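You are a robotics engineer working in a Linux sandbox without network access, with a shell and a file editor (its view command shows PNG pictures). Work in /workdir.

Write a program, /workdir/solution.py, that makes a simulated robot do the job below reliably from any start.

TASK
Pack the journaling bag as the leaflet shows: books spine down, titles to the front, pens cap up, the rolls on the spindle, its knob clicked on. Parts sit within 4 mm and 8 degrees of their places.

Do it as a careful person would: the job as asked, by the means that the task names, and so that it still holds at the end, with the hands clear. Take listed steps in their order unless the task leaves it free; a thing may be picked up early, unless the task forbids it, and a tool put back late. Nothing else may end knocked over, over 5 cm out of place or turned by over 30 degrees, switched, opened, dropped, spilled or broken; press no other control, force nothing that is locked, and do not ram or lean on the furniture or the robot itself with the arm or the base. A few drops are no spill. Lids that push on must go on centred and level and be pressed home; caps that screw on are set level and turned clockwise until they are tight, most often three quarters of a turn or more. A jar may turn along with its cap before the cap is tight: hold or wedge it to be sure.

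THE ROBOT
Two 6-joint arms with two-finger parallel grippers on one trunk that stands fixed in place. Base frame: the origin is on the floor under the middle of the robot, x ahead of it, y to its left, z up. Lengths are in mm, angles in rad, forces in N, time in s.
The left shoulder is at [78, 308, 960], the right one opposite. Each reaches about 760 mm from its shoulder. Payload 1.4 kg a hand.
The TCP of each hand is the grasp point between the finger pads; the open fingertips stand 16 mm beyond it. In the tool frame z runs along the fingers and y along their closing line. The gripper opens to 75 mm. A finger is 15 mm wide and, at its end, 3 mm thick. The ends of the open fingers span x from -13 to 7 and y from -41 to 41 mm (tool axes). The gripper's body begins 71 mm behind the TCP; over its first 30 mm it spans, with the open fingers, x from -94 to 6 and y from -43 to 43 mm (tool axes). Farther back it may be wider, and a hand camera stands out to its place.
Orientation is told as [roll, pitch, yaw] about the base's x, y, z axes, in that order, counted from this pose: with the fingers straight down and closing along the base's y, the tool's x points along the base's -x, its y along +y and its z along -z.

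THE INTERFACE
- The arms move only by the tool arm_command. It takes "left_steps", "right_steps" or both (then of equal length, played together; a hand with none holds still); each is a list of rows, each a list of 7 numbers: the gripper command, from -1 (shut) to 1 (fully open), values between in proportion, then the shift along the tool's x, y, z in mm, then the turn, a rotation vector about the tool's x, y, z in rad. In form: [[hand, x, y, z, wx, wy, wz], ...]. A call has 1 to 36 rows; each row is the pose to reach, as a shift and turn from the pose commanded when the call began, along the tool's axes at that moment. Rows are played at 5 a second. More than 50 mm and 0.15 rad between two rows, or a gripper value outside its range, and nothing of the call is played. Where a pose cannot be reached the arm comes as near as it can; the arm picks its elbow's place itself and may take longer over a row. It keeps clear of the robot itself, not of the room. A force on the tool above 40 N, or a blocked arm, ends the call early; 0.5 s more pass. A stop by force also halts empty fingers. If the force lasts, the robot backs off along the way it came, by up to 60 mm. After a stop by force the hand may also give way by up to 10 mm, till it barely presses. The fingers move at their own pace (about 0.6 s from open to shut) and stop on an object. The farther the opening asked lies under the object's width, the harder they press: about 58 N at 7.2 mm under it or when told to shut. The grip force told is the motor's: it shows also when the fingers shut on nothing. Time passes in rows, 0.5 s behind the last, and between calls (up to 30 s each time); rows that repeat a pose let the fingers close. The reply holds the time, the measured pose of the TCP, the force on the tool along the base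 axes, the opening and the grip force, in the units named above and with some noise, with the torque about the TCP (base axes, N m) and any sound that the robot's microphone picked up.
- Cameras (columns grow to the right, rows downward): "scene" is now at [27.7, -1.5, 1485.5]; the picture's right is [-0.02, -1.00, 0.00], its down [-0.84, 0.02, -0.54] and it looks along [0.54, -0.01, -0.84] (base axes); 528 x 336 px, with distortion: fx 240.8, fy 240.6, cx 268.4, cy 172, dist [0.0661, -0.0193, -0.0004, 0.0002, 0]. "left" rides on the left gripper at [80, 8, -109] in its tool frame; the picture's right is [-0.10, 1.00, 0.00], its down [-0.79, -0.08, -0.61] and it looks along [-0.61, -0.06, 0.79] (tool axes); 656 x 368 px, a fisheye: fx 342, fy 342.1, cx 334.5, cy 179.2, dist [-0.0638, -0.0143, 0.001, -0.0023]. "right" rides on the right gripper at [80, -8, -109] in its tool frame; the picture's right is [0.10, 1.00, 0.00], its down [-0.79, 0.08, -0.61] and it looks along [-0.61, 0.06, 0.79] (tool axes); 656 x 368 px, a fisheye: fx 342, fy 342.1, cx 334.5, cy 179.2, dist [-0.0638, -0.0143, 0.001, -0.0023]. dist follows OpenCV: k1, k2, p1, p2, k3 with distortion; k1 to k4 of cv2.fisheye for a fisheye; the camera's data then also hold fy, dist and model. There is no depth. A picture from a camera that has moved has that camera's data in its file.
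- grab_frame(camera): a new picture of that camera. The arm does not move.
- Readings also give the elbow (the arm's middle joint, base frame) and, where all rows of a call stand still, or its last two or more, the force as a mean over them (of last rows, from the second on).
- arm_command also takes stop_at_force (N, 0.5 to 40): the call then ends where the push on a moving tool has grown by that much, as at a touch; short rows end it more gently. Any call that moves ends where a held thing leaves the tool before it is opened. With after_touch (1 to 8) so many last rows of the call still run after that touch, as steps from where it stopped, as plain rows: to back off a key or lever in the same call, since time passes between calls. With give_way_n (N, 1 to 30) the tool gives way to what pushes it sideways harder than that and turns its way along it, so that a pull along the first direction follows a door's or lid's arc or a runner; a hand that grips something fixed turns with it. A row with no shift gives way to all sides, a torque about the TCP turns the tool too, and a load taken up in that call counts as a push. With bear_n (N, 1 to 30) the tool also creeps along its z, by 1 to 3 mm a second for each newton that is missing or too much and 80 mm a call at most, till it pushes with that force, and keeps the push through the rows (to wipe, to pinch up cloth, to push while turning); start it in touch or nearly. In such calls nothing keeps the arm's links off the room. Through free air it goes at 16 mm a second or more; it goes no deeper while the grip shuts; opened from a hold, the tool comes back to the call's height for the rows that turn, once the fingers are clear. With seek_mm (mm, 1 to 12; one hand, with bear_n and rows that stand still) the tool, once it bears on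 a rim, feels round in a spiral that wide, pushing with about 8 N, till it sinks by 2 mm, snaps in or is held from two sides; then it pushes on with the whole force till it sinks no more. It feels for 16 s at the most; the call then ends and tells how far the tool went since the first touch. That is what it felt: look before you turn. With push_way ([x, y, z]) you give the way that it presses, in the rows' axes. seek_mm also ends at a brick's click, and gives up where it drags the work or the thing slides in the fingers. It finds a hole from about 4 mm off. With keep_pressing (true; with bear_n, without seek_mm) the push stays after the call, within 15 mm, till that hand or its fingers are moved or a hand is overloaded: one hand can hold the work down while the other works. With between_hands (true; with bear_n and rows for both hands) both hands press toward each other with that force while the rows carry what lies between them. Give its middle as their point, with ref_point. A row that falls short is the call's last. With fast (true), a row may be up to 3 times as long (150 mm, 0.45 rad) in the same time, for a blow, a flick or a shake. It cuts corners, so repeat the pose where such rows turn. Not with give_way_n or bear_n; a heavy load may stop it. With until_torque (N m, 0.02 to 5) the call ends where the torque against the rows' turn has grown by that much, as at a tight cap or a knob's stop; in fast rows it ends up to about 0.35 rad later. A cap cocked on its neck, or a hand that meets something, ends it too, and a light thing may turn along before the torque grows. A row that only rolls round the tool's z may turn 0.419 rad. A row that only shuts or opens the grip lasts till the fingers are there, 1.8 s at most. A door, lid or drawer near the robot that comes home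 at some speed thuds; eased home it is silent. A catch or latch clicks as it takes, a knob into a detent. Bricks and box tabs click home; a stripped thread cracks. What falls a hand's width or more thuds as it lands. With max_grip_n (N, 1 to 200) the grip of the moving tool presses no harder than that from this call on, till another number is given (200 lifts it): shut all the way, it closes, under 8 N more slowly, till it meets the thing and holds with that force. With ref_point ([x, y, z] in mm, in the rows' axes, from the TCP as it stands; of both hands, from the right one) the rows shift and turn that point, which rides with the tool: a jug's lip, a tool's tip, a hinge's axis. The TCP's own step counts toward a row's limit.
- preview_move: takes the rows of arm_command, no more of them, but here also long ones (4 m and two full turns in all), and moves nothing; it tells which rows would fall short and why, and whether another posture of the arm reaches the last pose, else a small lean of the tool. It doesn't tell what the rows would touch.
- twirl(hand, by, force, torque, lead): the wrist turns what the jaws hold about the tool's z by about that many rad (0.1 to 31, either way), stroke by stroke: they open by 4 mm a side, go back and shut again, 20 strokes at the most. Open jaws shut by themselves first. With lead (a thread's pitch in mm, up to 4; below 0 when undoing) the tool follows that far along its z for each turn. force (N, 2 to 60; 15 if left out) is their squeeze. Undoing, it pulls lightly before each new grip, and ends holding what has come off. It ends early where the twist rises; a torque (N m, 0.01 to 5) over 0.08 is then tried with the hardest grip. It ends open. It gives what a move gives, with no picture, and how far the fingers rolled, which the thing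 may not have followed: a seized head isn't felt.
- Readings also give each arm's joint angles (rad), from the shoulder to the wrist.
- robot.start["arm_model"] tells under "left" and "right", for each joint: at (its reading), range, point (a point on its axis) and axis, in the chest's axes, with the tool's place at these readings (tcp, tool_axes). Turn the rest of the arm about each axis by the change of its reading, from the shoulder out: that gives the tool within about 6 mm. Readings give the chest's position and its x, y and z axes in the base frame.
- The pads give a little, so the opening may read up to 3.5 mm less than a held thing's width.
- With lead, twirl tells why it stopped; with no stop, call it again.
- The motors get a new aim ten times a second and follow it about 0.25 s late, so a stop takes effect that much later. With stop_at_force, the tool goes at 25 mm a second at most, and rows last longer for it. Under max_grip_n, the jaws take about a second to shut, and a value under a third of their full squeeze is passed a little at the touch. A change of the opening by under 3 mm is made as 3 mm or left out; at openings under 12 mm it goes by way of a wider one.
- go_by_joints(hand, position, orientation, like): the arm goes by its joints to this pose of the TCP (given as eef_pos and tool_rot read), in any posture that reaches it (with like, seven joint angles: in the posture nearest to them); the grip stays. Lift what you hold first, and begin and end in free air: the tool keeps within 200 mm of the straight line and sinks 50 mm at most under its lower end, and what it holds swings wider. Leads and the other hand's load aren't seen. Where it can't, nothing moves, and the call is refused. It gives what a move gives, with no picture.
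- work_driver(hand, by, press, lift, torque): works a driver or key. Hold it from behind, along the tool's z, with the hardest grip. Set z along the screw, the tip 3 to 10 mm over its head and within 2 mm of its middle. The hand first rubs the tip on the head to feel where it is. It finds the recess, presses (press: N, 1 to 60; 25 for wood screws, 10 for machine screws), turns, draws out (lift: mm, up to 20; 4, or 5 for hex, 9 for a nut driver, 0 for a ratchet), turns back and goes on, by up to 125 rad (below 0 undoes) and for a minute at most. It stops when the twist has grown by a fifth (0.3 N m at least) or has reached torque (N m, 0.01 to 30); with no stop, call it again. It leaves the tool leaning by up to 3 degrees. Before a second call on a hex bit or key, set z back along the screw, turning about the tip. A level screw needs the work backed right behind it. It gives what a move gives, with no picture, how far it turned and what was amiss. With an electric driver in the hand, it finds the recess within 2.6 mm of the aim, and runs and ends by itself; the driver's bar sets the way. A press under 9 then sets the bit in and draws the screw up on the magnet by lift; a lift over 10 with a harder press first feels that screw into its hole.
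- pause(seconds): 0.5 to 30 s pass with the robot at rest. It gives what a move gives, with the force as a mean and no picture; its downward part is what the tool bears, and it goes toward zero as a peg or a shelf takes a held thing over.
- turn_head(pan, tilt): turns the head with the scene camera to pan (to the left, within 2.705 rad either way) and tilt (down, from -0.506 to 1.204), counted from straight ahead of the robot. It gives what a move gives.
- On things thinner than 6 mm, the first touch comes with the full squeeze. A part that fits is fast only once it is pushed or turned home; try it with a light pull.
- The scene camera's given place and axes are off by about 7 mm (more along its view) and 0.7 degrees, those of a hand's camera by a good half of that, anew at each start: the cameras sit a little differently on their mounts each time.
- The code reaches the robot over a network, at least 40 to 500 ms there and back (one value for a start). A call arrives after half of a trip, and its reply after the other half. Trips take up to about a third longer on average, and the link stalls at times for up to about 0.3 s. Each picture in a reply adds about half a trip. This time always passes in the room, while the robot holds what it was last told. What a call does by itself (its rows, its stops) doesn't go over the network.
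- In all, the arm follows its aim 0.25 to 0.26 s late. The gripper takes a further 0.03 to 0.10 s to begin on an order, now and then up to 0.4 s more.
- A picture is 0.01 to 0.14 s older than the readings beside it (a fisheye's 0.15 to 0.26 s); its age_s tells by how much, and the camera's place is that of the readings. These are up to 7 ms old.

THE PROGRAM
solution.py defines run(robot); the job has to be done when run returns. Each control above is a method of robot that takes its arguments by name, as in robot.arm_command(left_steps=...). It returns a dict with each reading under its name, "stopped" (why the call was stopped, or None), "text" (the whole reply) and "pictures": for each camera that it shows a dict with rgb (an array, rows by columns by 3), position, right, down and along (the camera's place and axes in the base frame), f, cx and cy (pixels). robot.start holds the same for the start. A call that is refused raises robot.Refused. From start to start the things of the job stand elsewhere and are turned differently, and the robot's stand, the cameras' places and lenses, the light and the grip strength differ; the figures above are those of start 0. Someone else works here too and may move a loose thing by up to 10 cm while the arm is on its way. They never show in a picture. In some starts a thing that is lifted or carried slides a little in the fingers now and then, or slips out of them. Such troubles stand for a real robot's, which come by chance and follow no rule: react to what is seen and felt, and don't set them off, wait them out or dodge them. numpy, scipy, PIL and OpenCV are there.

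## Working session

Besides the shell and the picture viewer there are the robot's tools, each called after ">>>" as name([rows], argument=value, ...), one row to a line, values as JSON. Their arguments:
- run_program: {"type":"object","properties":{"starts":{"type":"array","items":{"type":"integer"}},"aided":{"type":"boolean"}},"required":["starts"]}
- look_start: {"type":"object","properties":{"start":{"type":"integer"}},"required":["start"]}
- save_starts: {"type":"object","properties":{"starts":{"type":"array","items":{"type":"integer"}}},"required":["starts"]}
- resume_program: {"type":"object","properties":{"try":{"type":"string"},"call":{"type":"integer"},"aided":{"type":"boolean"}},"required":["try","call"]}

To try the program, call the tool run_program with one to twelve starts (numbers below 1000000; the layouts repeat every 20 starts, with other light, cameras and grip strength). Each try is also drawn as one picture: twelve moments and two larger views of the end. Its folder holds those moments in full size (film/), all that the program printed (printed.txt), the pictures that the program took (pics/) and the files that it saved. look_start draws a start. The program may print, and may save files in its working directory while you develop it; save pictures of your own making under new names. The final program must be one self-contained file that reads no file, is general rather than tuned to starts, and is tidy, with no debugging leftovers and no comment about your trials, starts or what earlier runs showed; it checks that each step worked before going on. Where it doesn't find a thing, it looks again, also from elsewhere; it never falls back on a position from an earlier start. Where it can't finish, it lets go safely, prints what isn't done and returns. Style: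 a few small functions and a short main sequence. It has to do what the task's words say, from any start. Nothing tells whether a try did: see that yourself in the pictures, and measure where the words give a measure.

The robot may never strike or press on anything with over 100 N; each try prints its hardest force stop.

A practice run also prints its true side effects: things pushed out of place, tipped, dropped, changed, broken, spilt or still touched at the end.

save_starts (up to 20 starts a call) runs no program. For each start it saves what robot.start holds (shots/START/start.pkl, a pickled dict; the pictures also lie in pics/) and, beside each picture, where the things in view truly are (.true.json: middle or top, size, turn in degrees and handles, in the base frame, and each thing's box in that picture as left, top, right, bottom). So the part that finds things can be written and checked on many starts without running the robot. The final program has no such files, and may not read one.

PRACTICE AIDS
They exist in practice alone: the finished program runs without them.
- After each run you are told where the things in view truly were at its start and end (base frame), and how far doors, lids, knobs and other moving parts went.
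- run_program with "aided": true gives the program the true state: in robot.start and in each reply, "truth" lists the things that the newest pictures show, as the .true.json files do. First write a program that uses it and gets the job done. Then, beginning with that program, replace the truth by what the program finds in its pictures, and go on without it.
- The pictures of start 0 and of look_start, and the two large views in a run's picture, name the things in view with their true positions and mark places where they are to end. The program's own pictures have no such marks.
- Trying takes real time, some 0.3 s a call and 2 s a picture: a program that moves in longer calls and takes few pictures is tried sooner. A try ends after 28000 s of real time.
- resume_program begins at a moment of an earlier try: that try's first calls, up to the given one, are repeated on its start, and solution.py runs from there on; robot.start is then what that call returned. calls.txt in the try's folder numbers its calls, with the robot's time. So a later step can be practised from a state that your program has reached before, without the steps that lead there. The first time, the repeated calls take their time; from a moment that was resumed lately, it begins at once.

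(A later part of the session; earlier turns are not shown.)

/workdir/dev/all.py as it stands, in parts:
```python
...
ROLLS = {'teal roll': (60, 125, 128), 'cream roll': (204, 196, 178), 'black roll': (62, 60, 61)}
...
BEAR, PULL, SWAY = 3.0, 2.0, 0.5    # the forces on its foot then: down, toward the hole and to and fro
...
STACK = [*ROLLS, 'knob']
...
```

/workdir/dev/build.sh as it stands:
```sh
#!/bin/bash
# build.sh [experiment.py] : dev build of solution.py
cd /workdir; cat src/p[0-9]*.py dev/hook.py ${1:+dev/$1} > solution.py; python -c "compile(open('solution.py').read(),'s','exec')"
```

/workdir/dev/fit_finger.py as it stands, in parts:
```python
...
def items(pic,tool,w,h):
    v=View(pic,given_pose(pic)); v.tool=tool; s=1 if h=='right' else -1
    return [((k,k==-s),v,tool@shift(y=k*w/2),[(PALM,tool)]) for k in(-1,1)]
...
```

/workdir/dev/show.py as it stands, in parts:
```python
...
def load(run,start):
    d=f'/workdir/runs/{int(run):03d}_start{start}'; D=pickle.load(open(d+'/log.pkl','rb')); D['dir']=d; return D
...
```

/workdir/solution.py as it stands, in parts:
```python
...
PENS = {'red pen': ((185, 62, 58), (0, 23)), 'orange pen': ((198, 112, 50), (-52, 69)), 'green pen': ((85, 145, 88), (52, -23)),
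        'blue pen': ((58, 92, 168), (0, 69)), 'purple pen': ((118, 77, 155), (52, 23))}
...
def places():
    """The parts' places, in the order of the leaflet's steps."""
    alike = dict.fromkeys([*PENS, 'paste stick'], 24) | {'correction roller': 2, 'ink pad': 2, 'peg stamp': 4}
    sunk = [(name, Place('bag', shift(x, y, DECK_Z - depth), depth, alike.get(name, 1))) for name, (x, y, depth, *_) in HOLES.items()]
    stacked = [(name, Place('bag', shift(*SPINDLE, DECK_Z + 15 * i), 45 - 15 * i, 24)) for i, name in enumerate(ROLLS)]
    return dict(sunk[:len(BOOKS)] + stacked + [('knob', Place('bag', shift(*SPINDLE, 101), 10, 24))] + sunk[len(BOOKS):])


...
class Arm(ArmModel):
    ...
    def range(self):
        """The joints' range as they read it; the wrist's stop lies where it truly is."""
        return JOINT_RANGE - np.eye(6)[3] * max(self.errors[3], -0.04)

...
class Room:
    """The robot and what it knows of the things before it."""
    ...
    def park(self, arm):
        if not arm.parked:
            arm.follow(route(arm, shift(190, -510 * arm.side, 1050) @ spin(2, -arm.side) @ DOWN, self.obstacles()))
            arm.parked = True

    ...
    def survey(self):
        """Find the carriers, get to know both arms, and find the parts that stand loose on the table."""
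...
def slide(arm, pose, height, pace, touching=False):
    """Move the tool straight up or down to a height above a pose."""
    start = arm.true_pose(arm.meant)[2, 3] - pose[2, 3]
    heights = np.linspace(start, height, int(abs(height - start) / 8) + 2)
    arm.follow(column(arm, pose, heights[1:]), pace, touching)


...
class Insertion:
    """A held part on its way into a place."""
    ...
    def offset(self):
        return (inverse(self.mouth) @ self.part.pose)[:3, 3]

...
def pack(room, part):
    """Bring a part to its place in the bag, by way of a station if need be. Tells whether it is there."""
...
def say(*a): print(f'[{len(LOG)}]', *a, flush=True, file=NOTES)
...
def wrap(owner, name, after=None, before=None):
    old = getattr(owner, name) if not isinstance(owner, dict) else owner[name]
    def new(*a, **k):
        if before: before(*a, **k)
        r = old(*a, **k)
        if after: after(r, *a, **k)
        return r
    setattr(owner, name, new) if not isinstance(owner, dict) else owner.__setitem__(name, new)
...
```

```bash
cd /workdir/dev; cat > e8.py <<'EOF'

TRIES = 6
DICE = np.random.default_rng()
def draw(pen):
    g = globals(); c = lambda *v: v[DICE.integers(len(v))]
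    g['LEAN'], g['SET_BACK'], g['BEAR'] = c(0.1, 0.14, 0.185), c(3, 4.5, 6) if pen else c(3, 4.5), c(1.5, 3, 5)
    g['PULL'], g['SWAY'], g['STEER'] = BEAR * c(0.3, 0.6, 0.9), BEAR * c(0, 0.15, 0.35), c(0, 1)
_enter = Insertion.enter
def enter(i):
    pen = i.part.name in PENS
    extra = {'ruler': 1}.get(i.part.name, 4 * pen) if i.carrier.name == 'bag' and not hasattr(i.part, 'drilled') else 0
    i.part.drilled = True
    for _ in range(extra):
        draw(pen); _enter(i); slide(i.arm, i.tool, max(20, i.offset[2] + 15), 7, touching=True)
    draw(pen); return _enter(i)
Insertion.enter = enter
def experiment(robot):
    if time.time() - os.path.getmtime('/workdir/solution.py') > 1200: print('LATE'); return
    t0 = time.time()
    room = Room(robot); room.survey(); failed = 0
    def stop(room, m):
        if 'not to be seen' in str(m) and not m.thing: raise TimeoutError
    wrap(globals(), 'recover', None, stop)
    for name in places():
        try: ok = pack(room, room.things[name])
        except TimeoutError: ok = False; say('GIVEN UP', name)
        if time.time() - t0 > 70 * 60: print('TIME at', name); return
        if not ok:
            print('FAILED', name); failed += 1
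            if any(a.held for a in room.arms) or failed > 1 or name in STACK: return
    for arm in room.arms: room.park(arm)
EOF
./build.sh e8.py; cp -r /workdir/src /tmp/src_020; df -h /workdir | tail -1; du -sh /workdir/runs
```

```text
/dev/vda        252G  5.5G   76G   7% /
3.1G	/workdir/runs
```

>>> run_program(starts=[60,61,62,63,64,65,66,67,68,69])

```text
start 60: the program ran to its end; ended at 1564 s after 549 calls; force stops 0; side effects: none; picture: runs/020_start60/film.png
truly, at the start (base frame, mm): journaling bag middle [530.0, -145.0, 805.0], turned -90.0 degrees; ticket album middle [462.0, 110.0, 796.0], turned -95.0 degrees; pocket diary middle [499.0, 106.0, 802.0], turned -95.0 degrees; sketchbook middle [537.0, 103.0, 808.0], turned -95.0 degrees; travel journal middle [575.0, 100.0, 816.0], turned -95.0 degrees; felt pen middle [509.0, -382.0, 823.0], turned -92.0 degrees; felt pen middle [557.0, -331.0, 823.0], turned -92.0 degrees; felt pen middle [462.0, -432.0, 823.0], turned -92.0 degrees; felt pen middle [555.0, -383.0, 823.0], turned -92.0 degrees; felt pen middle [508.0, -434.0, 823.0], turned -92.0 degrees; short ruler middle [515.0, -330.0, 831.0], turned -92.0 degrees; paste stick middle [463.0, -380.0, 810.0], turned -92.0 degrees; sleeved eraser middle [419.0, -327.0, 798.0], turned -92.0 degrees; correction roller middle [397.0, -137.0, 786.0], turned 100.0 degrees; peg stamp middle [615.0, -437.0, 780.0], turned 148.0 degrees; small ink pad middle [502.0, -504.0, 777.0], turned 123.0 degrees
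truly, at the end (base frame, mm): journaling bag middle [530.0, -146.0, 805.0], turned -90.0 degrees; ticket album middle [529.0, -102.0, 805.0], turned -90.0 degrees; pocket diary middle [546.0, -102.0, 811.0], turned -90.0 degrees; sketchbook middle [567.0, -100.0, 817.0], turned -90.0 degrees; travel journal middle [589.0, -99.0, 825.0], turned -90.0 degrees; felt pen middle [509.0, -382.0, 823.0], turned -92.0 degrees; felt pen middle [557.0, -331.0, 823.0], turned -92.0 degrees; felt pen middle [462.0, -432.0, 823.0], turned -92.0 degrees; felt pen middle [555.0, -383.0, 823.0], turned -92.0 degrees; felt pen middle [508.0, -434.0, 823.0], turned -92.0 degrees; short ruler middle [515.0, -330.0, 831.0], turned -92.0 degrees; paste stick middle [509.0, -247.0, 812.0], turned -75.0 degrees; sleeved eraser middle [475.0, -46.0, 813.0], turned -90.0 degrees; correction roller middle [475.0, -107.0, 819.0], turned 90.0 degrees; peg stamp middle [475.0, -167.0, 813.0], turned -90.0 degrees; small ink pad middle [475.0, -232.0, 814.0], turned 90.0 degrees
Trying again: the black roll is not where it was.
Trying again: the knob does not go in.
Trying again: the knob does not go in.
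Trying again: the knob does not go in.
Trying again: the knob does not go in.
Trying again: the knob is not where it was.
TIME at paste stick
end real 4305s cpu 204s rss 397 {'go_by_joints': 3, 'arm_command': 3263, 'turn_head': 17, 'grab_frame': 550}

start 61: the program ran to its end; ended at 448 s after 117 calls; force stops 0; side effects: kit stamp on the floor; kit album is still touched; picture: runs/020_start61/film.png
truly, at the start (base frame, mm): journaling bag middle [524.0, -32.0, 805.0], turned -91.0 degrees; ticket album middle [464.0, 230.0, 796.0], turned -91.0 degrees; pocket diary middle [502.0, 230.0, 802.0], turned -91.0 degrees; sketchbook middle [540.0, 229.0, 808.0], turned -91.0 degrees; travel journal middle [578.0, 228.0, 816.0], turned -91.0 degrees; felt pen middle [494.0, -283.0, 823.0], turned -87.0 degrees; felt pen middle [537.0, -229.0, 823.0], turned -87.0 degrees; felt pen middle [451.0, -337.0, 823.0], turned -87.0 degrees; felt pen middle [540.0, -280.0, 823.0], turned -87.0 degrees; felt pen middle [496.0, -335.0, 823.0], turned -87.0 degrees; short ruler middle [495.0, -231.0, 831.0], turned -87.0 degrees; paste stick middle [448.0, -285.0, 810.0], turned -87.0 degrees; sleeved eraser middle [399.0, -236.0, 798.0], turned -87.0 degrees; correction roller middle [517.0, -381.0, 786.0], turned 46.0 degrees; peg stamp middle [379.0, -130.0, 780.0], turned -25.0 degrees; small ink pad middle [459.0, -404.0, 777.0], turned 174.0 degrees
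truly, at the end (base frame, mm): journaling bag middle [590.0, -10.0, 805.0], turned -90.0 degrees; ticket album middle [535.0, 55.0, 946.0], turned -92.0 degrees; pocket diary middle [502.0, 230.0, 802.0], turned -91.0 degrees; sketchbook middle [540.0, 229.0, 808.0], turned -91.0 degrees; travel journal middle [578.0, 228.0, 816.0], turned -91.0 degrees; felt pen middle [443.0, -246.0, 824.0], turned -175.0 degrees; felt pen middle [505.0, -280.0, 823.0], turned -171.0 degrees; felt pen middle [393.0, -204.0, 824.0], turned 160.0 degrees; felt pen middle [458.0, -285.0, 824.0], turned 174.0 degrees; felt pen middle [396.0, -251.0, 823.0], turned -171.0 degrees; short ruler middle [500.0, -240.0, 831.0], turned -171.0 degrees; paste stick middle [441.0, -198.0, 810.0], turned -171.0 degrees; sleeved eraser middle [484.0, -144.0, 798.0], turned -171.0 degrees; correction roller middle [517.0, -381.0, 786.0], turned 46.0 degrees; peg stamp middle [627.0, -78.0, 9.0], turned -115.0 degrees; small ink pad middle [459.0, -404.0, 777.0], turned 174.0 degrees
Trying again: the bag is not where it was.
Trying again: the bag is not where it was.
Trying again: the bag is not where it was.
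Trying again: the bag is not where it was.
Trying again: the bag is not where it was.
Trying again: the bag is not where it was.
FAILED ticket album
end real 1207s cpu 159s rss 353 {'go_by_joints': 2, 'arm_command': 624, 'turn_head': 13, 'grab_frame': 133}

start 62: the program ran to its end; ended at 1496 s after 597 calls; force stops 0; side effects: none; picture: runs/020_start62/film.png
truly, at the start (base frame, mm): journaling bag middle [396.0, -40.0, 805.0], turned -95.0 degrees; ticket album middle [330.0, 213.0, 796.0], turned -83.0 degrees; pocket diary middle [368.0, 217.0, 802.0], turned -83.0 degrees; sketchbook middle [405.0, 222.0, 808.0], turned -83.0 degrees; travel journal middle [443.0, 227.0, 816.0], turned -83.0 degrees; felt pen middle [414.0, -294.0, 823.0], turned -94.0 degrees; felt pen middle [464.0, -245.0, 823.0], turned -94.0 degrees; felt pen middle [365.0, -343.0, 823.0], turned -94.0 degrees; felt pen middle [460.0, -297.0, 823.0], turned -94.0 degrees; felt pen middle [411.0, -346.0, 823.0], turned -94.0 degrees; short ruler middle [421.0, -243.0, 831.0], turned -94.0 degrees; paste stick middle [368.0, -291.0, 810.0], turned -94.0 degrees; sleeved eraser middle [326.0, -237.0, 798.0], turned -94.0 degrees; correction roller middle [342.0, -409.0, 786.0], turned 4.0 degrees; peg stamp middle [529.0, -19.0, 780.0], turned 14.0 degrees; small ink pad middle [282.0, -366.0, 777.0], turned 61.0 degrees
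truly, at the end (base frame, mm): journaling bag middle [396.0, -41.0, 805.0], turned -95.0 degrees; ticket album middle [400.0, 5.0, 805.0], turned -95.0 degrees; pocket diary middle [416.0, 4.0, 811.0], turned -96.0 degrees; sketchbook middle [435.0, 1.0, 817.0], turned -96.0 degrees; travel journal middle [458.0, -4.0, 825.0], turned -95.0 degrees; felt pen middle [378.0, 72.0, 827.0], turned -84.0 degrees; felt pen middle [375.0, 42.0, 827.0], turned 114.0 degrees; felt pen middle [372.0, 12.0, 827.0], turned -37.0 degrees; felt pen middle [369.0, -18.0, 827.0], turned 129.0 degrees; felt pen middle [367.0, -48.0, 827.0], turned 11.0 degrees; short ruler middle [361.0, -90.0, 835.0], turned -95.0 degrees; paste stick middle [365.0, -142.0, 812.0], turned -110.0 degrees; sleeved eraser middle [350.0, 63.0, 813.0], turned -95.0 degrees; correction roller middle [345.0, 3.0, 819.0], turned 85.0 degrees; peg stamp middle [339.0, -58.0, 813.0], turned 85.0 degrees; small ink pad middle [333.0, -122.0, 814.0], turned 85.0 degrees
TIME at purple pen
end real 4516s cpu 214s rss 328 {'go_by_joints': 2, 'arm_command': 3533, 'turn_head': 1, 'grab_frame': 521}

start 63: the program ran to its end; ended at 1496 s after 543 calls; force stops 0; side effects: none; picture: runs/020_start63/film.png
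truly, at the start (base frame, mm): journaling bag middle [380.0, 5.0, 805.0], turned -90.0 degrees; ticket album middle [365.0, 275.0, 796.0], turned -99.0 degrees; pocket diary middle [402.0, 269.0, 802.0], turned -99.0 degrees; sketchbook middle [440.0, 263.0, 808.0], turned -99.0 degrees; travel journal middle [477.0, 257.0, 816.0], turned -99.0 degrees; felt pen middle [403.0, -233.0, 823.0], turned -86.0 degrees; felt pen middle [445.0, -178.0, 823.0], turned -86.0 degrees; felt pen middle [360.0, -288.0, 823.0], turned -86.0 degrees; felt pen middle [448.0, -230.0, 823.0], turned -86.0 degrees; felt pen middle [406.0, -285.0, 823.0], turned -86.0 degrees; short ruler middle [403.0, -181.0, 831.0], turned -86.0 degrees; paste stick middle [357.0, -236.0, 810.0], turned -86.0 degrees; sleeved eraser middle [307.0, -187.0, 798.0], turned -86.0 degrees; correction roller middle [231.0, -92.0, 786.0], turned 128.0 degrees; peg stamp middle [486.0, -40.0, 780.0], turned 25.0 degrees; small ink pad middle [400.0, -360.0, 777.0], turned -98.0 degrees
truly, at the end (base frame, mm): journaling bag middle [380.0, 4.0, 805.0], turned -90.0 degrees; ticket album middle [379.0, 49.0, 805.0], turned -90.0 degrees; pocket diary middle [396.0, 50.0, 811.0], turned -90.0 degrees; sketchbook middle [415.0, 51.0, 817.0], turned -90.0 degrees; travel journal middle [437.0, 50.0, 825.0], turned -90.0 degrees; felt pen middle [352.0, 115.0, 827.0], turned -29.0 degrees; felt pen middle [351.0, 85.0, 827.0], turned 105.0 degrees; felt pen middle [351.0, 55.0, 827.0], turned -46.0 degrees; felt pen middle [351.0, 25.0, 827.0], turned 135.0 degrees; felt pen middle [353.0, -7.0, 827.0], turned 0.0 degrees; short ruler middle [354.0, -49.0, 835.0], turned -90.0 degrees; paste stick middle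 [358.0, -98.0, 812.0], turned -104.0 degrees; sleeved eraser middle [324.0, 103.0, 813.0], turned -90.0 degrees; correction roller middle [325.0, 44.0, 819.0], turned 90.0 degrees; peg stamp middle [326.0, -17.0, 813.0], turned 90.0 degrees; small ink pad middle [326.0, -81.0, 814.0], turned -90.0 degrees
Trying again: the ink pad is not where it was.
Trying again: the bag is not where it was.
Trying again: the bag is not where it was.
TIME at purple pen
end real 4525s cpu 226s rss 369 {'go_by_joints': 2, 'arm_command': 3484, 'turn_head': 7, 'grab_frame': 540}

start 64: the program ran to its end; ended at 622 s after 227 calls; force stops 0; side effects: none; picture: runs/020_start64/film.png
truly, at the start (base frame, mm): journaling bag middle [504.0, -7.0, 805.0], turned -76.0 degrees; ticket album middle [384.0, 269.0, 796.0], turned -96.0 degrees; pocket diary middle [422.0, 265.0, 802.0], turned -96.0 degrees; sketchbook middle [460.0, 260.0, 808.0], turned -96.0 degrees; travel journal middle [498.0, 256.0, 816.0], turned -96.0 degrees; felt pen middle [486.0, -266.0, 823.0], turned -80.0 degrees; felt pen middle [523.0, -206.0, 823.0], turned -80.0 degrees; felt pen middle [450.0, -325.0, 823.0], turned -80.0 degrees; felt pen middle [532.0, -258.0, 823.0], turned -80.0 degrees; felt pen middle [495.0, -317.0, 823.0], turned -80.0 degrees; short ruler middle [481.0, -214.0, 831.0], turned -80.0 degrees; paste stick middle [441.0, -273.0, 810.0], turned -80.0 degrees; sleeved eraser middle [387.0, -230.0, 798.0], turned -80.0 degrees; correction roller middle [340.0, -195.0, 786.0], turned -56.0 degrees; peg stamp middle [334.0, -112.0, 780.0], turned 51.0 degrees; small ink pad middle [325.0, -250.0, 777.0], turned 80.0 degrees
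truly, at the end (base frame, mm): journaling bag middle [501.0, -6.0, 805.0], turned -76.0 degrees; ticket album middle [491.0, 39.0, 805.0], turned -76.0 degrees; pocket diary middle [506.0, 43.0, 811.0], turned -76.0 degrees; sketchbook middle [526.0, 44.0, 817.0], turned -76.0 degrees; travel journal middle [546.0, 51.0, 825.0], turned -76.0 degrees; felt pen middle [486.0, -266.0, 823.0], turned -80.0 degrees; felt pen middle [523.0, -206.0, 823.0], turned -80.0 degrees; felt pen middle [450.0, -325.0, 823.0], turned -80.0 degrees; felt pen middle [532.0, -258.0, 823.0], turned -80.0 degrees; felt pen middle [495.0, -317.0, 823.0], turned -80.0 degrees; short ruler middle [481.0, -214.0, 831.0], turned -80.0 degrees; paste stick middle [441.0, -273.0, 810.0], turned -80.0 degrees; sleeved eraser middle [387.0, -230.0, 798.0], turned -80.0 degrees; correction roller middle [340.0, -195.0, 786.0], turned -56.0 degrees; peg stamp middle [334.0, -112.0, 780.0], turned 51.0 degrees; small ink pad middle [325.0, -250.0, 777.0], turned 80.0 degrees
Trying again: the teal roll is not where it was.
FAILED black roll
end real 1658s cpu 163s rss 387 {'go_by_joints': 2, 'arm_command': 946, 'turn_head': 1, 'grab_frame': 260}

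start 65: the program ran to its end; ended at 1667 s after 605 calls; force stops 0; side effects: kit ruler is still touched; picture: runs/020_start65/film.png
truly, at the start (base frame, mm): journaling bag middle [384.0, -46.0, 805.0], turned -90.0 degrees; ticket album middle [270.0, 216.0, 796.0], turned -85.0 degrees; pocket diary middle [308.0, 220.0, 802.0], turned -85.0 degrees; sketchbook middle [346.0, 224.0, 808.0], turned -85.0 degrees; travel journal middle [383.0, 227.0, 816.0], turned -85.0 degrees; felt pen middle [373.0, -295.0, 823.0], turned -90.0 degrees; felt pen middle [419.0, -243.0, 823.0], turned -90.0 degrees; felt pen middle [327.0, -347.0, 823.0], turned -90.0 degrees; felt pen middle [419.0, -295.0, 823.0], turned -90.0 degrees; felt pen middle [373.0, -347.0, 823.0], turned -90.0 degrees; short ruler middle [376.0, -243.0, 831.0], turned -90.0 degrees; paste stick middle [327.0, -295.0, 810.0], turned -90.0 degrees; sleeved eraser middle [281.0, -243.0, 798.0], turned -90.0 degrees; correction roller middle [279.0, -183.0, 786.0], turned -117.0 degrees; peg stamp middle [256.0, -391.0, 780.0], turned -157.0 degrees; small ink pad middle [505.0, -248.0, 777.0], turned 136.0 degrees
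truly, at the end (base frame, mm): journaling bag middle [383.0, -44.0, 805.0], turned -89.0 degrees; ticket album middle [382.0, 2.0, 805.0], turned -90.0 degrees; pocket diary middle [398.0, 3.0, 811.0], turned -89.0 degrees; sketchbook middle [419.0, 3.0, 817.0], turned -89.0 degrees; travel journal middle [439.0, 4.0, 825.0], turned -90.0 degrees; felt pen middle [373.0, -295.0, 823.0], turned -90.0 degrees; felt pen middle [419.0, -243.0, 823.0], turned -90.0 degrees; felt pen middle [327.0, -347.0, 823.0], turned -90.0 degrees; felt pen middle [419.0, -295.0, 823.0], turned -90.0 degrees; felt pen middle [373.0, -347.0, 823.0], turned -90.0 degrees; short ruler middle [370.0, -242.0, 996.0], turned -89.0 degrees; paste stick middle [363.0, -146.0, 812.0], turned -104.0 degrees; sleeved eraser middle [327.0, 55.0, 813.0], turned -89.0 degrees; correction roller middle [327.0, -3.0, 819.0], turned 91.0 degrees; peg stamp middle [328.0, -66.0, 813.0], turned -90.0 degrees; small ink pad middle [330.0, -131.0, 814.0], turned 91.0 degrees
Trying again: the travel journal does not go in.
Trying again: the black roll is not where it was.
Trying again: the ruler does not go in.
Trying again: the ruler does not go in.
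Trying again: the ruler does not go in.
Trying again: the ruler does not go in.
Trying again: the ruler does not go in.
Trying again: the ruler does not go in.
TIME at ruler
end real 4697s cpu 226s rss 381 {'go_by_joints': 2, 'arm_command': 3530, 'turn_head': 20, 'grab_frame': 627}

start 66: the program ran to its end; ended at 1498 s after 512 calls; force stops 0; side effects: none; picture: runs/020_start66/film.png
truly, at the start (base frame, mm): journaling bag middle [434.0, -43.0, 805.0], turned -89.0 degrees; ticket album middle [334.0, 214.0, 796.0], turned -87.0 degrees; pocket diary middle [372.0, 216.0, 802.0], turned -87.0 degrees; sketchbook middle [410.0, 218.0, 808.0], turned -87.0 degrees; travel journal middle [448.0, 220.0, 816.0], turned -87.0 degrees; felt pen middle [410.0, -282.0, 823.0], turned -87.0 degrees; felt pen middle [453.0, -228.0, 823.0], turned -87.0 degrees; felt pen middle [366.0, -336.0, 823.0], turned -87.0 degrees; felt pen middle [456.0, -280.0, 823.0], turned -87.0 degrees; felt pen middle [412.0, -334.0, 823.0], turned -87.0 degrees; short ruler middle [411.0, -230.0, 831.0], turned -87.0 degrees; paste stick middle [364.0, -284.0, 810.0], turned -87.0 degrees; sleeved eraser middle [316.0, -234.0, 798.0], turned -87.0 degrees; correction roller middle [310.0, -157.0, 786.0], turned 5.0 degrees; peg stamp middle [529.0, -209.0, 780.0], turned 113.0 degrees; small ink pad middle [351.0, -407.0, 777.0], turned 168.0 degrees
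truly, at the end (base frame, mm): journaling bag middle [434.0, -44.0, 805.0], turned -89.0 degrees; ticket album middle [433.0, 3.0, 805.0], turned -89.0 degrees; pocket diary middle [449.0, 3.0, 811.0], turned -89.0 degrees; sketchbook middle [468.0, 2.0, 817.0], turned -89.0 degrees; travel journal middle [489.0, 2.0, 825.0], turned -89.0 degrees; felt pen middle [403.0, 66.0, 827.0], turned -74.0 degrees; felt pen middle [404.0, 37.0, 827.0], turned 106.0 degrees; felt pen middle [404.0, 7.0, 827.0], turned -45.0 degrees; felt pen middle [406.0, -24.0, 827.0], turned 136.0 degrees; felt pen middle [412.0, -334.0, 823.0], turned -88.0 degrees; short ruler middle [408.0, -98.0, 835.0], turned -89.0 degrees; paste stick middle [415.0, -147.0, 812.0], turned -103.0 degrees; sleeved eraser middle [377.0, 54.0, 813.0], turned -89.0 degrees; correction roller middle [378.0, -5.0, 819.0], turned -89.0 degrees; peg stamp middle [379.0, -66.0, 813.0], turned -179.0 degrees; small ink pad middle [381.0, -131.0, 814.0], turned 91.0 degrees
TIME at blue pen
end real 4546s cpu 201s rss 344 {'go_by_joints': 3, 'arm_command': 3496, 'turn_head': 2, 'grab_frame': 552}

start 67: the program ran to its end; ended at 1546 s after 572 calls; force stops 1, the hardest at 40 N; side effects: none; picture: runs/020_start67/film.png
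truly, at the start (base frame, mm): journaling bag middle [476.0, -162.0, 805.0], turned -90.0 degrees; ticket album middle [476.0, 109.0, 796.0], turned -90.0 degrees; pocket diary middle [514.0, 109.0, 802.0], turned -90.0 degrees; sketchbook middle [552.0, 109.0, 808.0], turned -90.0 degrees; travel journal middle [590.0, 109.0, 816.0], turned -90.0 degrees; felt pen middle [523.0, -395.0, 823.0], turned -90.0 degrees; felt pen middle [569.0, -343.0, 823.0], turned -90.0 degrees; felt pen middle [477.0, -447.0, 823.0], turned -90.0 degrees; felt pen middle [569.0, -395.0, 823.0], turned -90.0 degrees; felt pen middle [523.0, -447.0, 823.0], turned -90.0 degrees; short ruler middle [526.0, -343.0, 831.0], turned -90.0 degrees; paste stick middle [477.0, -395.0, 810.0], turned -90.0 degrees; sleeved eraser middle [431.0, -343.0, 798.0], turned -90.0 degrees; correction roller middle [664.0, -257.0, 786.0], turned 177.0 degrees; peg stamp middle [610.0, -344.0, 780.0], turned -19.0 degrees; small ink pad middle [384.0, -489.0, 777.0], turned -132.0 degrees
truly, at the end (base frame, mm): journaling bag middle [478.0, -157.0, 805.0], turned -89.0 degrees; ticket album middle [478.0, -114.0, 805.0], turned -89.0 degrees; pocket diary middle [495.0, -112.0, 811.0], turned -89.0 degrees; sketchbook middle [514.0, -113.0, 817.0], turned -90.0 degrees; travel journal middle [535.0, -111.0, 825.0], turned -90.0 degrees; felt pen middle [450.0, -47.0, 827.0], turned -60.0 degrees; felt pen middle [569.0, -343.0, 823.0], turned -90.0 degrees; felt pen middle [477.0, -447.0, 823.0], turned -90.0 degrees; felt pen middle [569.0, -395.0, 823.0], turned -90.0 degrees; felt pen middle [523.0, -447.0, 823.0], turned -90.0 degrees; short ruler middle [449.0, -208.0, 835.0], turned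 -89.0 degrees; paste stick middle [458.0, -260.0, 812.0], turned -75.0 degrees; sleeved eraser middle [422.0, -56.0, 813.0], turned -89.0 degrees; correction roller middle [664.0, -257.0, 786.0], turned 177.0 degrees; peg stamp middle [424.0, -180.0, 813.0], turned -90.0 degrees; small ink pad middle [424.0, -244.0, 814.0], turned -89.0 degrees
Trying again: the ticket album is not where it was.
Trying again: the bag is not where it was.
Trying again: the knob is not where it was.
Trying again: the grip on the knob has failed.
Trying again: the knob does not go in.
FAILED correction roller
TIME at red pen
end real 4683s cpu 215s rss 390 {'go_by_joints': 2, 'arm_command': 3606, 'turn_head': 6, 'grab_frame': 562}

start 68: the program ran to its end; ended at 657 s after 263 calls; force stops 0; side effects: none; picture: runs/020_start68/film.png
truly, at the start (base frame, mm): journaling bag middle [473.0, -152.0, 805.0], turned -85.0 degrees; ticket album middle [322.0, 126.0, 796.0], turned -99.0 degrees; pocket diary middle [359.0, 121.0, 802.0], turned -99.0 degrees; sketchbook middle [397.0, 115.0, 808.0], turned -99.0 degrees; travel journal middle [435.0, 109.0, 816.0], turned -99.0 degrees; felt pen middle [423.0, -395.0, 823.0], turned -90.0 degrees; felt pen middle [469.0, -343.0, 823.0], turned -90.0 degrees; felt pen middle [377.0, -447.0, 823.0], turned -90.0 degrees; felt pen middle [469.0, -395.0, 823.0], turned -90.0 degrees; felt pen middle [423.0, -447.0, 823.0], turned -90.0 degrees; short ruler middle [426.0, -343.0, 831.0], turned -90.0 degrees; paste stick middle [377.0, -395.0, 810.0], turned -90.0 degrees; sleeved eraser middle [331.0, -343.0, 798.0], turned -90.0 degrees; correction roller middle [518.0, -350.0, 786.0], turned 40.0 degrees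; peg stamp middle [274.0, -250.0, 780.0], turned 133.0 degrees; small ink pad middle [284.0, -514.0, 777.0], turned 160.0 degrees
truly, at the end (base frame, mm): journaling bag middle [540.0, -81.0, 805.0], turned -62.0 degrees; ticket album middle [519.0, -42.0, 805.0], turned -62.0 degrees; pocket diary middle [533.0, -35.0, 811.0], turned -62.0 degrees; sketchbook middle [550.0, -26.0, 817.0], turned -62.0 degrees; travel journal middle [568.0, -14.0, 825.0], turned -62.0 degrees; felt pen middle [423.0, -395.0, 823.0], turned -90.0 degrees; felt pen middle [469.0, -343.0, 823.0], turned -90.0 degrees; felt pen middle [377.0, -447.0, 823.0], turned -90.0 degrees; felt pen middle [469.0, -395.0, 823.0], turned -90.0 degrees; felt pen middle [423.0, -447.0, 823.0], turned -90.0 degrees; short ruler middle [427.0, -343.0, 831.0], turned -90.0 degrees; paste stick middle [377.0, -395.0, 810.0], turned -90.0 degrees; sleeved eraser middle [331.0, -343.0, 798.0], turned -90.0 degrees; correction roller middle [518.0, -350.0, 786.0], turned 40.0 degrees; peg stamp middle [274.0, -250.0, 780.0], turned 133.0 degrees; small ink pad middle [284.0, -514.0, 777.0], turned 160.0 degrees
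Trying again: the left arm is held up.
Trying again: the left arm is held up.
Trying again: the left arm is held up.
Trying again: the left arm is held up.
Trying again: the left arm is held up.
Trying again: the left arm is held up.
FAILED eraser
Trying again: the left arm is held up.
Trying again: the left arm is held up.
Trying again: the left arm is held up.
Trying again: the left arm is held up.
Trying again: the left arm is held up.
Trying again: the left arm is held up.
FAILED correction roller
end real 1881s cpu 155s rss 353 {'go_by_joints': 2, 'arm_command': 1179, 'turn_head': 1, 'grab_frame': 267}

start 69: the program ran to its end; ended at 1403 s after 548 calls; force stops 0; side effects: none; picture: runs/020_start69/film.png
truly, at the start (base frame, mm): journaling bag middle [406.0, 57.0, 805.0], turned -92.0 degrees; ticket album middle [326.0, 303.0, 796.0], turned -87.0 degrees; pocket diary middle [364.0, 306.0, 802.0], turned -87.0 degrees; sketchbook middle [402.0, 308.0, 808.0], turned -87.0 degrees; travel journal middle [440.0, 310.0, 816.0], turned -87.0 degrees; felt pen middle [409.0, -182.0, 823.0], turned -93.0 degrees; felt pen middle [457.0, -132.0, 823.0], turned -93.0 degrees; felt pen middle [360.0, -231.0, 823.0], turned -93.0 degrees; felt pen middle [455.0, -184.0, 823.0], turned -93.0 degrees; felt pen middle [406.0, -234.0, 823.0], turned -93.0 degrees; short ruler middle [415.0, -130.0, 831.0], turned -93.0 degrees; paste stick middle [363.0, -179.0, 810.0], turned -93.0 degrees; sleeved eraser middle [319.0, -125.0, 798.0], turned -93.0 degrees; correction roller middle [552.0, 51.0, 786.0], turned 146.0 degrees; peg stamp middle [529.0, -111.0, 780.0], turned -10.0 degrees; small ink pad middle [557.0, -68.0, 777.0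], turned 84.0 degrees
truly, at the end (base frame, mm): journaling bag middle [400.0, 52.0, 805.0], turned -91.0 degrees; ticket album middle [402.0, 99.0, 805.0], turned -91.0 degrees; pocket diary middle [419.0, 98.0, 811.0], turned -91.0 degrees; sketchbook middle [437.0, 98.0, 817.0], turned -91.0 degrees; travel journal middle [459.0, 97.0, 825.0], turned -91.0 degrees; felt pen middle [374.0, 164.0, 827.0], turned -1.0 degrees; felt pen middle [373.0, 134.0, 827.0], turned 86.0 degrees; felt pen middle [373.0, 104.0, 827.0], turned 78.0 degrees; felt pen middle [374.0, 72.0, 827.0], turned -16.0 degrees; felt pen middle [406.0, -234.0, 823.0], turned -93.0 degrees; short ruler middle [369.0, 0.0, 835.0], turned -91.0 degrees; paste stick middle [377.0, -50.0, 812.0], turned -122.0 degrees; sleeved eraser middle [348.0, 153.0, 813.0], turned -91.0 degrees; correction roller middle [347.0, 94.0, 819.0], turned 89.0 degrees; peg stamp middle [345.0, 30.0, 813.0], turned -91.0 degrees; small ink pad middle [345.0, -33.0, 814.0], turned 89.0 degrees
Trying again: the knob is not where it was.
TIME at blue pen
end real 4404s cpu 216s rss 391 {'go_by_joints': 2, 'arm_command': 3379, 'turn_head': 1, 'grab_frame': 520}
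```

```bash
cd /workdir/dev; cat > s61.py <<'EOF'
from lib import *
import collections
E=[]
for run in sys.argv[1:]:
  for f in sorted(glob.glob(f'/workdir/runs/{int(run):03d}_start*/log.pkl')):
    for e in pickle.load(open(f,'rb'))['entries']:
        if 'ok' in e and 'steps' in e: e['start']=int(f.split('start')[1].split('/')[0]); E.append(e)
if __name__=='__main__':
  by=collections.defaultdict(list)
  for e in E: by[e['name']].append(e)
  for n,L in by.items():
    d=collections.defaultdict(str)
    for e in L: d[e['start']]+=('+' if e['ok'] else '-' if len(e['steps'])>1 else 'h') if e['carrier']=='bag' else ('p' if e['ok'] else 'x')
    print(f'{n:18}',f"{sum(e['ok'] for e in L)}/{len(L)}",' '.join(f'{k}:{v}' for k,v in d.items()))
  for title,L in (('pens',[e for e in E if e['name'] in PENS]),('others',[e for e in E if e['name'] not in (*PENS,*ROLLS,'knob','ruler') and len(e['steps'])>1]),('knob',by['knob']),('ruler',by['ruler'])):
    print(title,len(L))
    for k,nm,f in ((0,'lean',None),(1,'back',None),(2,'bear',None),(3,'L/D',1),(4,'W/D',1),(5,'steer',None)):
        d=collections.defaultdict(list)
        for e in L: d[round(e['P'][k]/(e['P'][2] if f else 1),2 if k!=4 else 1)].append(e['ok'])
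        print('  ',nm,' '.join(f'{v}: {sum(o)}/{len(o)}' for v,o in sorted(d.items())))
EOF
python s61.py 20
```

```text
ticket album       10/10 60:+ 62:+ 63:+ 64:+ 65:+ 66:+ 67:+ 68:+ 69:++
pocket diary       9/9 60:+ 62:+ 63:+ 64:+ 65:+ 66:+ 67:+ 68:+ 69:+
sketchbook         9/10 60:+ 62:+ 63:+ 64:+ 65:+ 66:+ 67:+ 68:+ 69:-+
travel journal     9/15 60:+ 62:+ 63:+ 64:+ 65:------+ 66:+ 67:+ 68:+ 69:+
teal roll          9/10 60:+ 62:h+ 63:+ 64:+ 65:+ 66:+ 67:+ 68:+ 69:+
cream roll         14/14 60:+ 62:++++++ 63:+ 64:+ 65:+ 66:+ 67:+ 68:+ 69:+
black roll         8/8 60:+ 62:+ 63:+ 65:+ 66:+ 67:+ 68:+ 69:+
knob               12/18 60:-+ 62:+ 63:+ 65:-+ 66:+ 67:---+++++ 68:+ 69:-+
eraser             7/7 60:+ 62:+ 63:+ 65:+ 66:+ 67:+ 69:+
correction roller  6/10 60:+ 62:+ 63:+ 65:hh-h+ 66:+ 69:+
peg stamp          7/15 60:-----+ 62:-+ 63:+ 65:+ 66:-+ 67:+ 69:-+
ink pad            7/11 60:+ 62:-+ 63:+ 65:+ 66:-+ 67:-+ 69:-+
paste stick        7/7 60:+ 62:+ 63:+ 65:+ 66:+ 67:+ 69:+
ruler              10/47 62:++ 63:++ 65:hhhhhhhhhhhhhxxxxxxxxxxxxxxxxxxxxxxxx 66:++ 67:++ 69:++
red pen            20/27 62:--+++ 63:+++ 66:+++++ 67:+++----++ 69:+++-+
orange pen         18/21 62:+-+++ 63:+++++ 66:++-+-+ 69:+++++
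green pen          17/23 62:-+++-+ 63:+++++ 66:+++--+ 69:+-++-+
blue pen           20/20 62:+++++ 63:+++++ 66:+++++ 69:+++++
purple pen         9/10 62:+++-+ 63:+++++
pens 101
   lean 0.1: 25/34 0.14: 32/35 0.18: 27/32
   back 3.0: 31/32 4.5: 29/35 6.0: 24/34
   bear 1.5: 24/27 3.0: 27/29 5.0: 33/45
   L/D 0.3: 22/33 0.6: 35/40 0.9: 27/28
   W/D 0.0: 30/36 0.1: 25/32 0.3: 22/26 0.4: 7/7
   steer 0.0: 42/47 1.0: 42/54
others 91
   lean 0.1: 27/32 0.14: 22/30 0.18: 22/29
   back 3.0: 34/41 4.5: 37/50
   bear 1.5: 22/29 3.0: 22/30 5.0: 27/32
   L/D 0.3: 23/33 0.6: 24/30 0.9: 24/28
   W/D 0.0: 21/28 0.1: 26/32 0.3: 18/22 0.4: 6/9
   steer 0.0: 40/49 1.0: 31/42
knob 18
   lean 0.1: 2/4 0.14: 7/8 0.18: 3/6
   back 3.0: 3/8 4.5: 9/10
   bear 1.5: 3/4 3.0: 2/5 5.0: 7/9
   L/D 0.3: 4/8 0.6: 4/6 0.9: 4/4
   W/D 0.0: 2/6 0.1: 3/3 0.3: 5/6 0.4: 2/3
   steer 0.0: 6/11 1.0: 6/7
ruler 47
   lean 0.1: 3/11 0.14: 2/16 0.18: 5/20
   back 3.0: 5/29 4.5: 5/18
   bear 1.5: 2/11 3.0: 3/17 5.0: 5/19
   L/D 0.3: 2/17 0.6: 4/10 0.9: 4/20
   W/D 0.0: 3/13 0.1: 3/17 0.3: 2/8 0.4: 2/9
   steer 0.0: 5/24 1.0: 5/23
```

```bash
cd /workdir/runs; for s in 60 61 62 63 64 65 66 67 68 69; do echo "== $s"; grep -h -E "MISHAP|FAILED|GIVEN|MISSING|CLICK|TEXT|STOPPED" 020_start$s/notes.txt | cut -c1-130 | head -24; done
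```

```text
== 60
[191] MISHAP the black roll is not where it was
[269] MISHAP the knob does not go in
[302] MISHAP the knob does not go in
[335] MISHAP the knob does not go in
[368] MISHAP the knob does not go in
[385] MISHAP the knob is not where it was
[420] TEXT heard: snap
[421] CLICK True xyz [ 0.4 -1.9 -8.6] deg [ 0.  -0.5 -0.1] F [-2.  -1.  -3.7]
== 61
[56] TEXT heard: thud, thud
[61] MISSING peg stamp [0. 0.] 0.0
[71] MISHAP the bag is not where it was
[80] MISHAP the bag is not where it was
[89] MISHAP the bag is not where it was
[98] MISHAP the bag is not where it was
[107] MISHAP the bag is not where it was
[116] MISHAP the bag is not where it was
[117] FAILED ticket album [46.2  1.2 62.2] [  -0.1 -158.2]
== 62
[249] TEXT heard: snap
[250] CLICK True xyz [-0.6 -2.5 -8.1] deg [ 0.3  0.1 -0.2] F [-2.6  2.6 -2.6]
== 63
[197] TEXT heard: snap
[198] CLICK True xyz [ -0.   -0.9 -10.1] deg [-0.  -0.   0.1] F [-3.6  2.3  0.6]
[259] MISHAP the ink pad is not where it was
[345] MISHAP the bag is not where it was
[459] MISHAP the bag is not where it was
== 64
[65] MISSING black roll [0. 0.] 0.0
[143] MISHAP the teal roll is not where it was
[193] MISSING black roll [0. 0.] 0.0
[227] MISSING black roll [0. 0.] 0.0
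[227] GIVEN UP black roll
== 65
[172] MISHAP the travel journal does not go in
[232] MISHAP the black roll is not where it was
[276] TEXT heard: snap
[277] CLICK True xyz [-0.2  0.1 -9.4] deg [ 0.6 -0.  -0.4] F [-2.   2.3 -3.6]
[447] MISHAP the ruler does not go in
[474] MISHAP the ruler does not go in
[504] MISHAP the ruler does not go in
[534] MISHAP the ruler does not go in
[569] MISHAP the ruler does not go in
[604] MISHAP the ruler does not go in
[605] FAILED ruler [-49.1  27.5 106.9] [-179.6   -0.2]
== 66
[198] TEXT heard: snap
[199] CLICK True xyz [ -0.9  -0.  -10.9] deg [-0.2 -0.5 -0.2] F [-4.3  5.3 -3.8]
== 67
[53] MISHAP the ticket album is not where it was
[116] MISHAP the bag is not where it was
[243] MISHAP the knob is not where it was
[261] MISHAP the grip on the knob has failed
[316] CLICK False xyz [ 3.8  1.5 -6.6] deg [ 0.9 -0.4 -0.6] F [-0.4  0.3  2. ]
[329] STOPPED stopped in row 6 (right hand): the force on the tool passed its limit at 40 N (the readings are from after the stop)
[332] CLICK False xyz [ 5.4 11.2 -5.3] deg [ 2.6  0.9 -0.9] F [ 0.4 -0.2  2.2]
[347] CLICK False xyz [6.2 4.5 0.3] deg [ 1.8 -0.6 -1.1] F [-0.5 -0.7  3.1]
[348] MISHAP the knob does not go in
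[371] CLICK False xyz [ 1.3  0.2 -3.7] deg [ 0.2 -0.2 -0.5] F [-0.3  0.2  2. ]
[380] TEXT heard: snap
[381] CLICK True xyz [  0.    5.7 -11.2] deg [ 2.2 -0.3 -1. ] F [ 2.6 -0.9 -3.8]
[404] FAILED correction roller [ 712.1 -202.8  716.4] [ 0.  -0.1]
== 68
[235] TEXT heard: snap
[236] CLICK True xyz [ 6.2 10.7 -9. ] deg [ 4.3 -2.2 -0.4] F [ 2.9 -4.9 -2.5]
[240] MISHAP the left arm is held up
[242] MISHAP the left arm is held up
[244] MISHAP the left arm is held up
[246] MISHAP the left arm is held up
[248] MISHAP the left arm is held up
[250] MISHAP the left arm is held up
[251] FAILED eraser [ 47.8 -15.2 -15. ] [0. 0.]
[252] MISHAP the left arm is held up
[254] MISHAP the left arm is held up
[256] MISHAP the left arm is held up
[258] MISHAP the left arm is held up
[260] MISHAP the left arm is held up
[262] MISHAP the left arm is held up
[263] FAILED correction roller [ 553.8 -288.9  716.6] [-0.1  0.1]
== 69
[208] MISHAP the knob is not where it was
[234] TEXT heard: snap
[235] CLICK True xyz [ 0.3 -0.7 -9.7] deg [ 0.6 -0.6 -0.3] F [-2.6  2.6 -4.7]
```

```bash
cd /workdir/dev; cat n.sh; ./n.sh 20 61 0 72 170; cat show.py
```

```text
#!/bin/bash
# n.sh run start from to : notes between two calls
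awk -v a=$3 -v b=$4 '{n=substr($1,2)+0} n>=a && n<=b' /workdir/runs/$(printf %03d $1)_start$2/notes.txt | sed 's/  */ /g; s/\[ /[/g; s/ \]/]/g' | cut -c1-${5:-150}
[9] look l bag:0.55/2769/13.6 rack:0.26/348/18.9
[12] look l bag:0.59/2514/5.6 block:0.59/306/1.4 leafle:0.56/96/2.2
[15] look l rack:0.28/543/16.8
[18] look l bag:0.57/2758/4.8 rack:0.28>0.33/81/3.9 block:0.48/178/0.5 leafle:0.56/118/0.8
[21] look l bag:0.15>0.19/1634/16.5 rack:0.17>0.52/321/0.2
[23] look l bag:0.17/338/13.9 rack:0.46/589/2.0
[25] look l bag:0.13>0.22/3523/15.1 rack:0.57/287/0.9 block:0.54/219/1.4 leafle:0.73/74/0.4
[27] look l 
[29] look l rack:0.53/617/1.6
[33] look r bag:0.44/3022/51.7 block:0.10>0.12/295/2.3
[35] look r bag:0.44/2956/3.2 rack:0.07>0.26/104/8.2
[38] look r block:0.07>0.10/1021/18.4 leafle:0.70/248/10.7
[40] look r bag:0.44/3177/2.1 rack:0.09>0.14/233/8.1
[42] look r bag:0.48/1938/9.2 rack:0.07>0.17/108/16.9 block:0.03/118/5.4
[44] look r bag:0.56/1745/4.5 block:0.08>0.10/944/10.5
[46] look r bag:0.43/733/2.8 block:0.09>0.14/574/20.2 leafle:0.10/407/4.3
[48] look r bag:0.45/133/3.4 block:0.06>0.09/625/17.9 leafle:0.03>0.33/285/12.4
[48] appraise 15 40 0.44 [500.1 -359.7]
[51] look r block:0.08>0.16/226/15.1 leafle:0.09>0.26/474/13.7
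[51] appraise 1 40 0.53 [498.3 -357.4]
[51] appraise 15 33 0.45 [437.8 -383.1]
[53] look r bag:0.34/668/3.1 block:0.08/741/0.3 leafle:0.08>0.26/787/28.6 correc:0.46/212/1.8
[53] appraise 1 33 0.45 [438.8 -382.7]
[53] appraise 15 33 0.33 [352.4 -109.2]
[53] appraise 15 33 0.31 [384.9 -128.6]
[53] appraise 15 33 0.28 [423.3 -196.9]
[55] look r bag:0.08>0.10/1201/18.9 rack:0.11>0.18/168/6.4 block:0.07>0.10/606/9.5 correc:0.58/97/1.5 ink pa:0.45/125/2.4
[55] appraise 1 33 0.25 [344.1 -100.1]
[56] TEXT heard: thud, thud
[57] look r bag:0.09>0.12/1302/19.6 rack:0.08>0.15/138/9.7 block:0.12/447/0.8 leafle:0.20>0.35/490/9.5 ink pa:0.50/110/2.5
[59] look r bag:0.09/1327/19.6 block:0.11/465/14.5
[61] look r bag:0.09>0.10/1813/21.3 rack:0.13>0.24/131/3.8 block:0.07>0.08/944/8.5 leafle:0.17>0.70/111/16.8 correc:0.54/126/2.0 ink pa:0.48/80/0.6
[61] appraise 15 22 0.59 [544.3 378.5]
[61] appraise 15 22 0.36 [630.4 414.]
[61] appraise 15 22 0.25 [455.2 392.7]
[61] appraise 15 22 0.49 [455.3 392.6]
[61] appraise 15 22 0.38 [630.9 413.9]
[61] appraise 15 22 0.49 [630.2 414.4]
[61] retrace 15 0.53 [502.6 468.]
[61] appraise 15 22 0.40 [502.5 466.8]
[61] retrace 15 0.33 [366.7 -100.7]
[61] retrace 15 0.28 [392.6 -144.5]
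[61] retrace 15 0.33 [568.9 -173.6]
[61] retrace 15 0.28 [462.6 -382.7]
[61] retrace 15 0.25 [405.9 -368.9]
[61] retrace 15 0.26 [519.9 -366.4]
[61] retrace 15 0.36 [661.2 -324.4]
[61] retrace 15 0.27 [443.8 -485.1]
[61] retrace 15 0.26 [803.7 -371.3]
[61] found teal roll [544.3 378.5] 6.0
[61] found cream roll [455.3 392.6] 9.0
[61] found black roll [630.2 414.4] -19.0
[61] found knob [502.6 468.] 0.0
[61] found correction roller [497.1 -358.2] 46.0
[61] MISSING peg stamp [0. 0.] 0.0
[61] found ink pad [439.8 -381.6] -6.0
[61] ===== ticket album
[61] PLAN ticket album left 1.5 w10 [-27.4 0. 73.4] [0.4 -0. -0.9] bag [-45. -0.8]
[64] look l bag:0.12>0.15/748/7.5 rack:0.51/428/1.8 block:0.14/64/0.5 ticket:0.38>0.44/854/3.1
[66] look l bag:0.16/203/0.4 rack:0.49/785/0.9 ticket:0.44/990/1.4
[69] look l bag:0.14>0.19/436/13.1 rack:0.52/423/0.4 ticket:0.47/1040/1.4
[69] taken 9.4 [0.9 0. 0.6 0.3 0.9 0.1]
[69] insertion cost 0.2 gap 0
[71] look l bag:0.07>0.09/2451/7.3 block:0.10>0.15/124/15.4 ticket:0.45/975/1.4
[71] MISHAP the bag is not where it was
[72] slide 80 [-8.3 2. 67.8] [1.1 -0.8 -0.8]
# show.py run start cols scale call.. [-n] [-c name width]: pictures of a logged run with the fitted outlines
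from lib import *
SH={'leaflet':leaflet_shape(),'bag':bag_shape(),'rack':rack_shape(),'block':block_shape()}|part_shapes()
def load(run,start):
    d=f'/workdir/runs/{int(run):03d}_start{start}'; D=pickle.load(open(d+'/log.pkl','rb')); D['dir']=d; return D
def picture(D,call):
    (cam,p),=D['log'][call-1][2]['pictures'].items(); p=dict(p)
    files=sorted([f for f in glob.glob(D['dir']+'/pics/*.png') if '/000_' not in f],key=lambda f:int(f.split('/')[-1].split('_')[0]))
    f=files[sum(e is not None and e[0]=='grab_frame' for e in D['log'][:call])-1+(D['log'][0] is None)]; assert cam in f.split('/')[-1]
    p['rgb']=cv2.imread(f)[...,::-1].copy(); return p
def shot(D,call): return [s for s in D['shots'] if s['call']==call][-1]
def view_of(D,call):
    s=shot(D,call); return View(picture(D,call),s['camera'],[(gripper_shape(a,round(w,1)),p) for a,w,p in s['arms']]),{n:(SH[n],p) for n,p in s['poses'].items()}
def outlines(D,call,names=None):
    v,sc=view_of(D,call)
    return v,[Outline(v,*sc[n],[x for k,x in sc.items() if k!=n],2000) for n in names or shot(D,call)['fits'] if n in sc]
def draw(D,c,scale,bare=False,crop=None,gain=1.3):
    try: v,o=outlines(D,c)
    except IndexError: p=picture(D,c); v,o=View(p,given_pose(p),[]),[]
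    if crop:
        n=[k for k in SH if k.startswith(crop[0])][0]; at=v.project(apply(inverse(v.pose)@shot(D,c)['poses'][n],[SH[n].centre]))[0]
        im=np.ascontiguousarray(overlay(v,[] if bare else o,scale,(at,crop[1]),gain))
    else:
        im=overlay(v,[] if bare else o,max(scale,1),gain=gain); im=cv2.resize(np.ascontiguousarray(im),(int(656*scale),int(368*scale)),interpolation=cv2.INTER_AREA)
    cv2.putText(im,str(c),(4,16),0,.55,(0,255,255),1); return im
if __name__=='__main__':
    a=sys.argv[1:]; crop=None
    if '-c' in a: i=a.index('-c'); crop=(a[i+1],int(a[i+2])); a=a[:i]+a[i+3:]
    bare='-n' in a; a=[x for x in a if x!='-n']; D=load(a[0],a[1])
    tile([draw(D,c,float(a[3]),bare,crop) for c in list(map(int,a[4:])) or [s['call'] for s in D['shots']]],int(a[2]))
```

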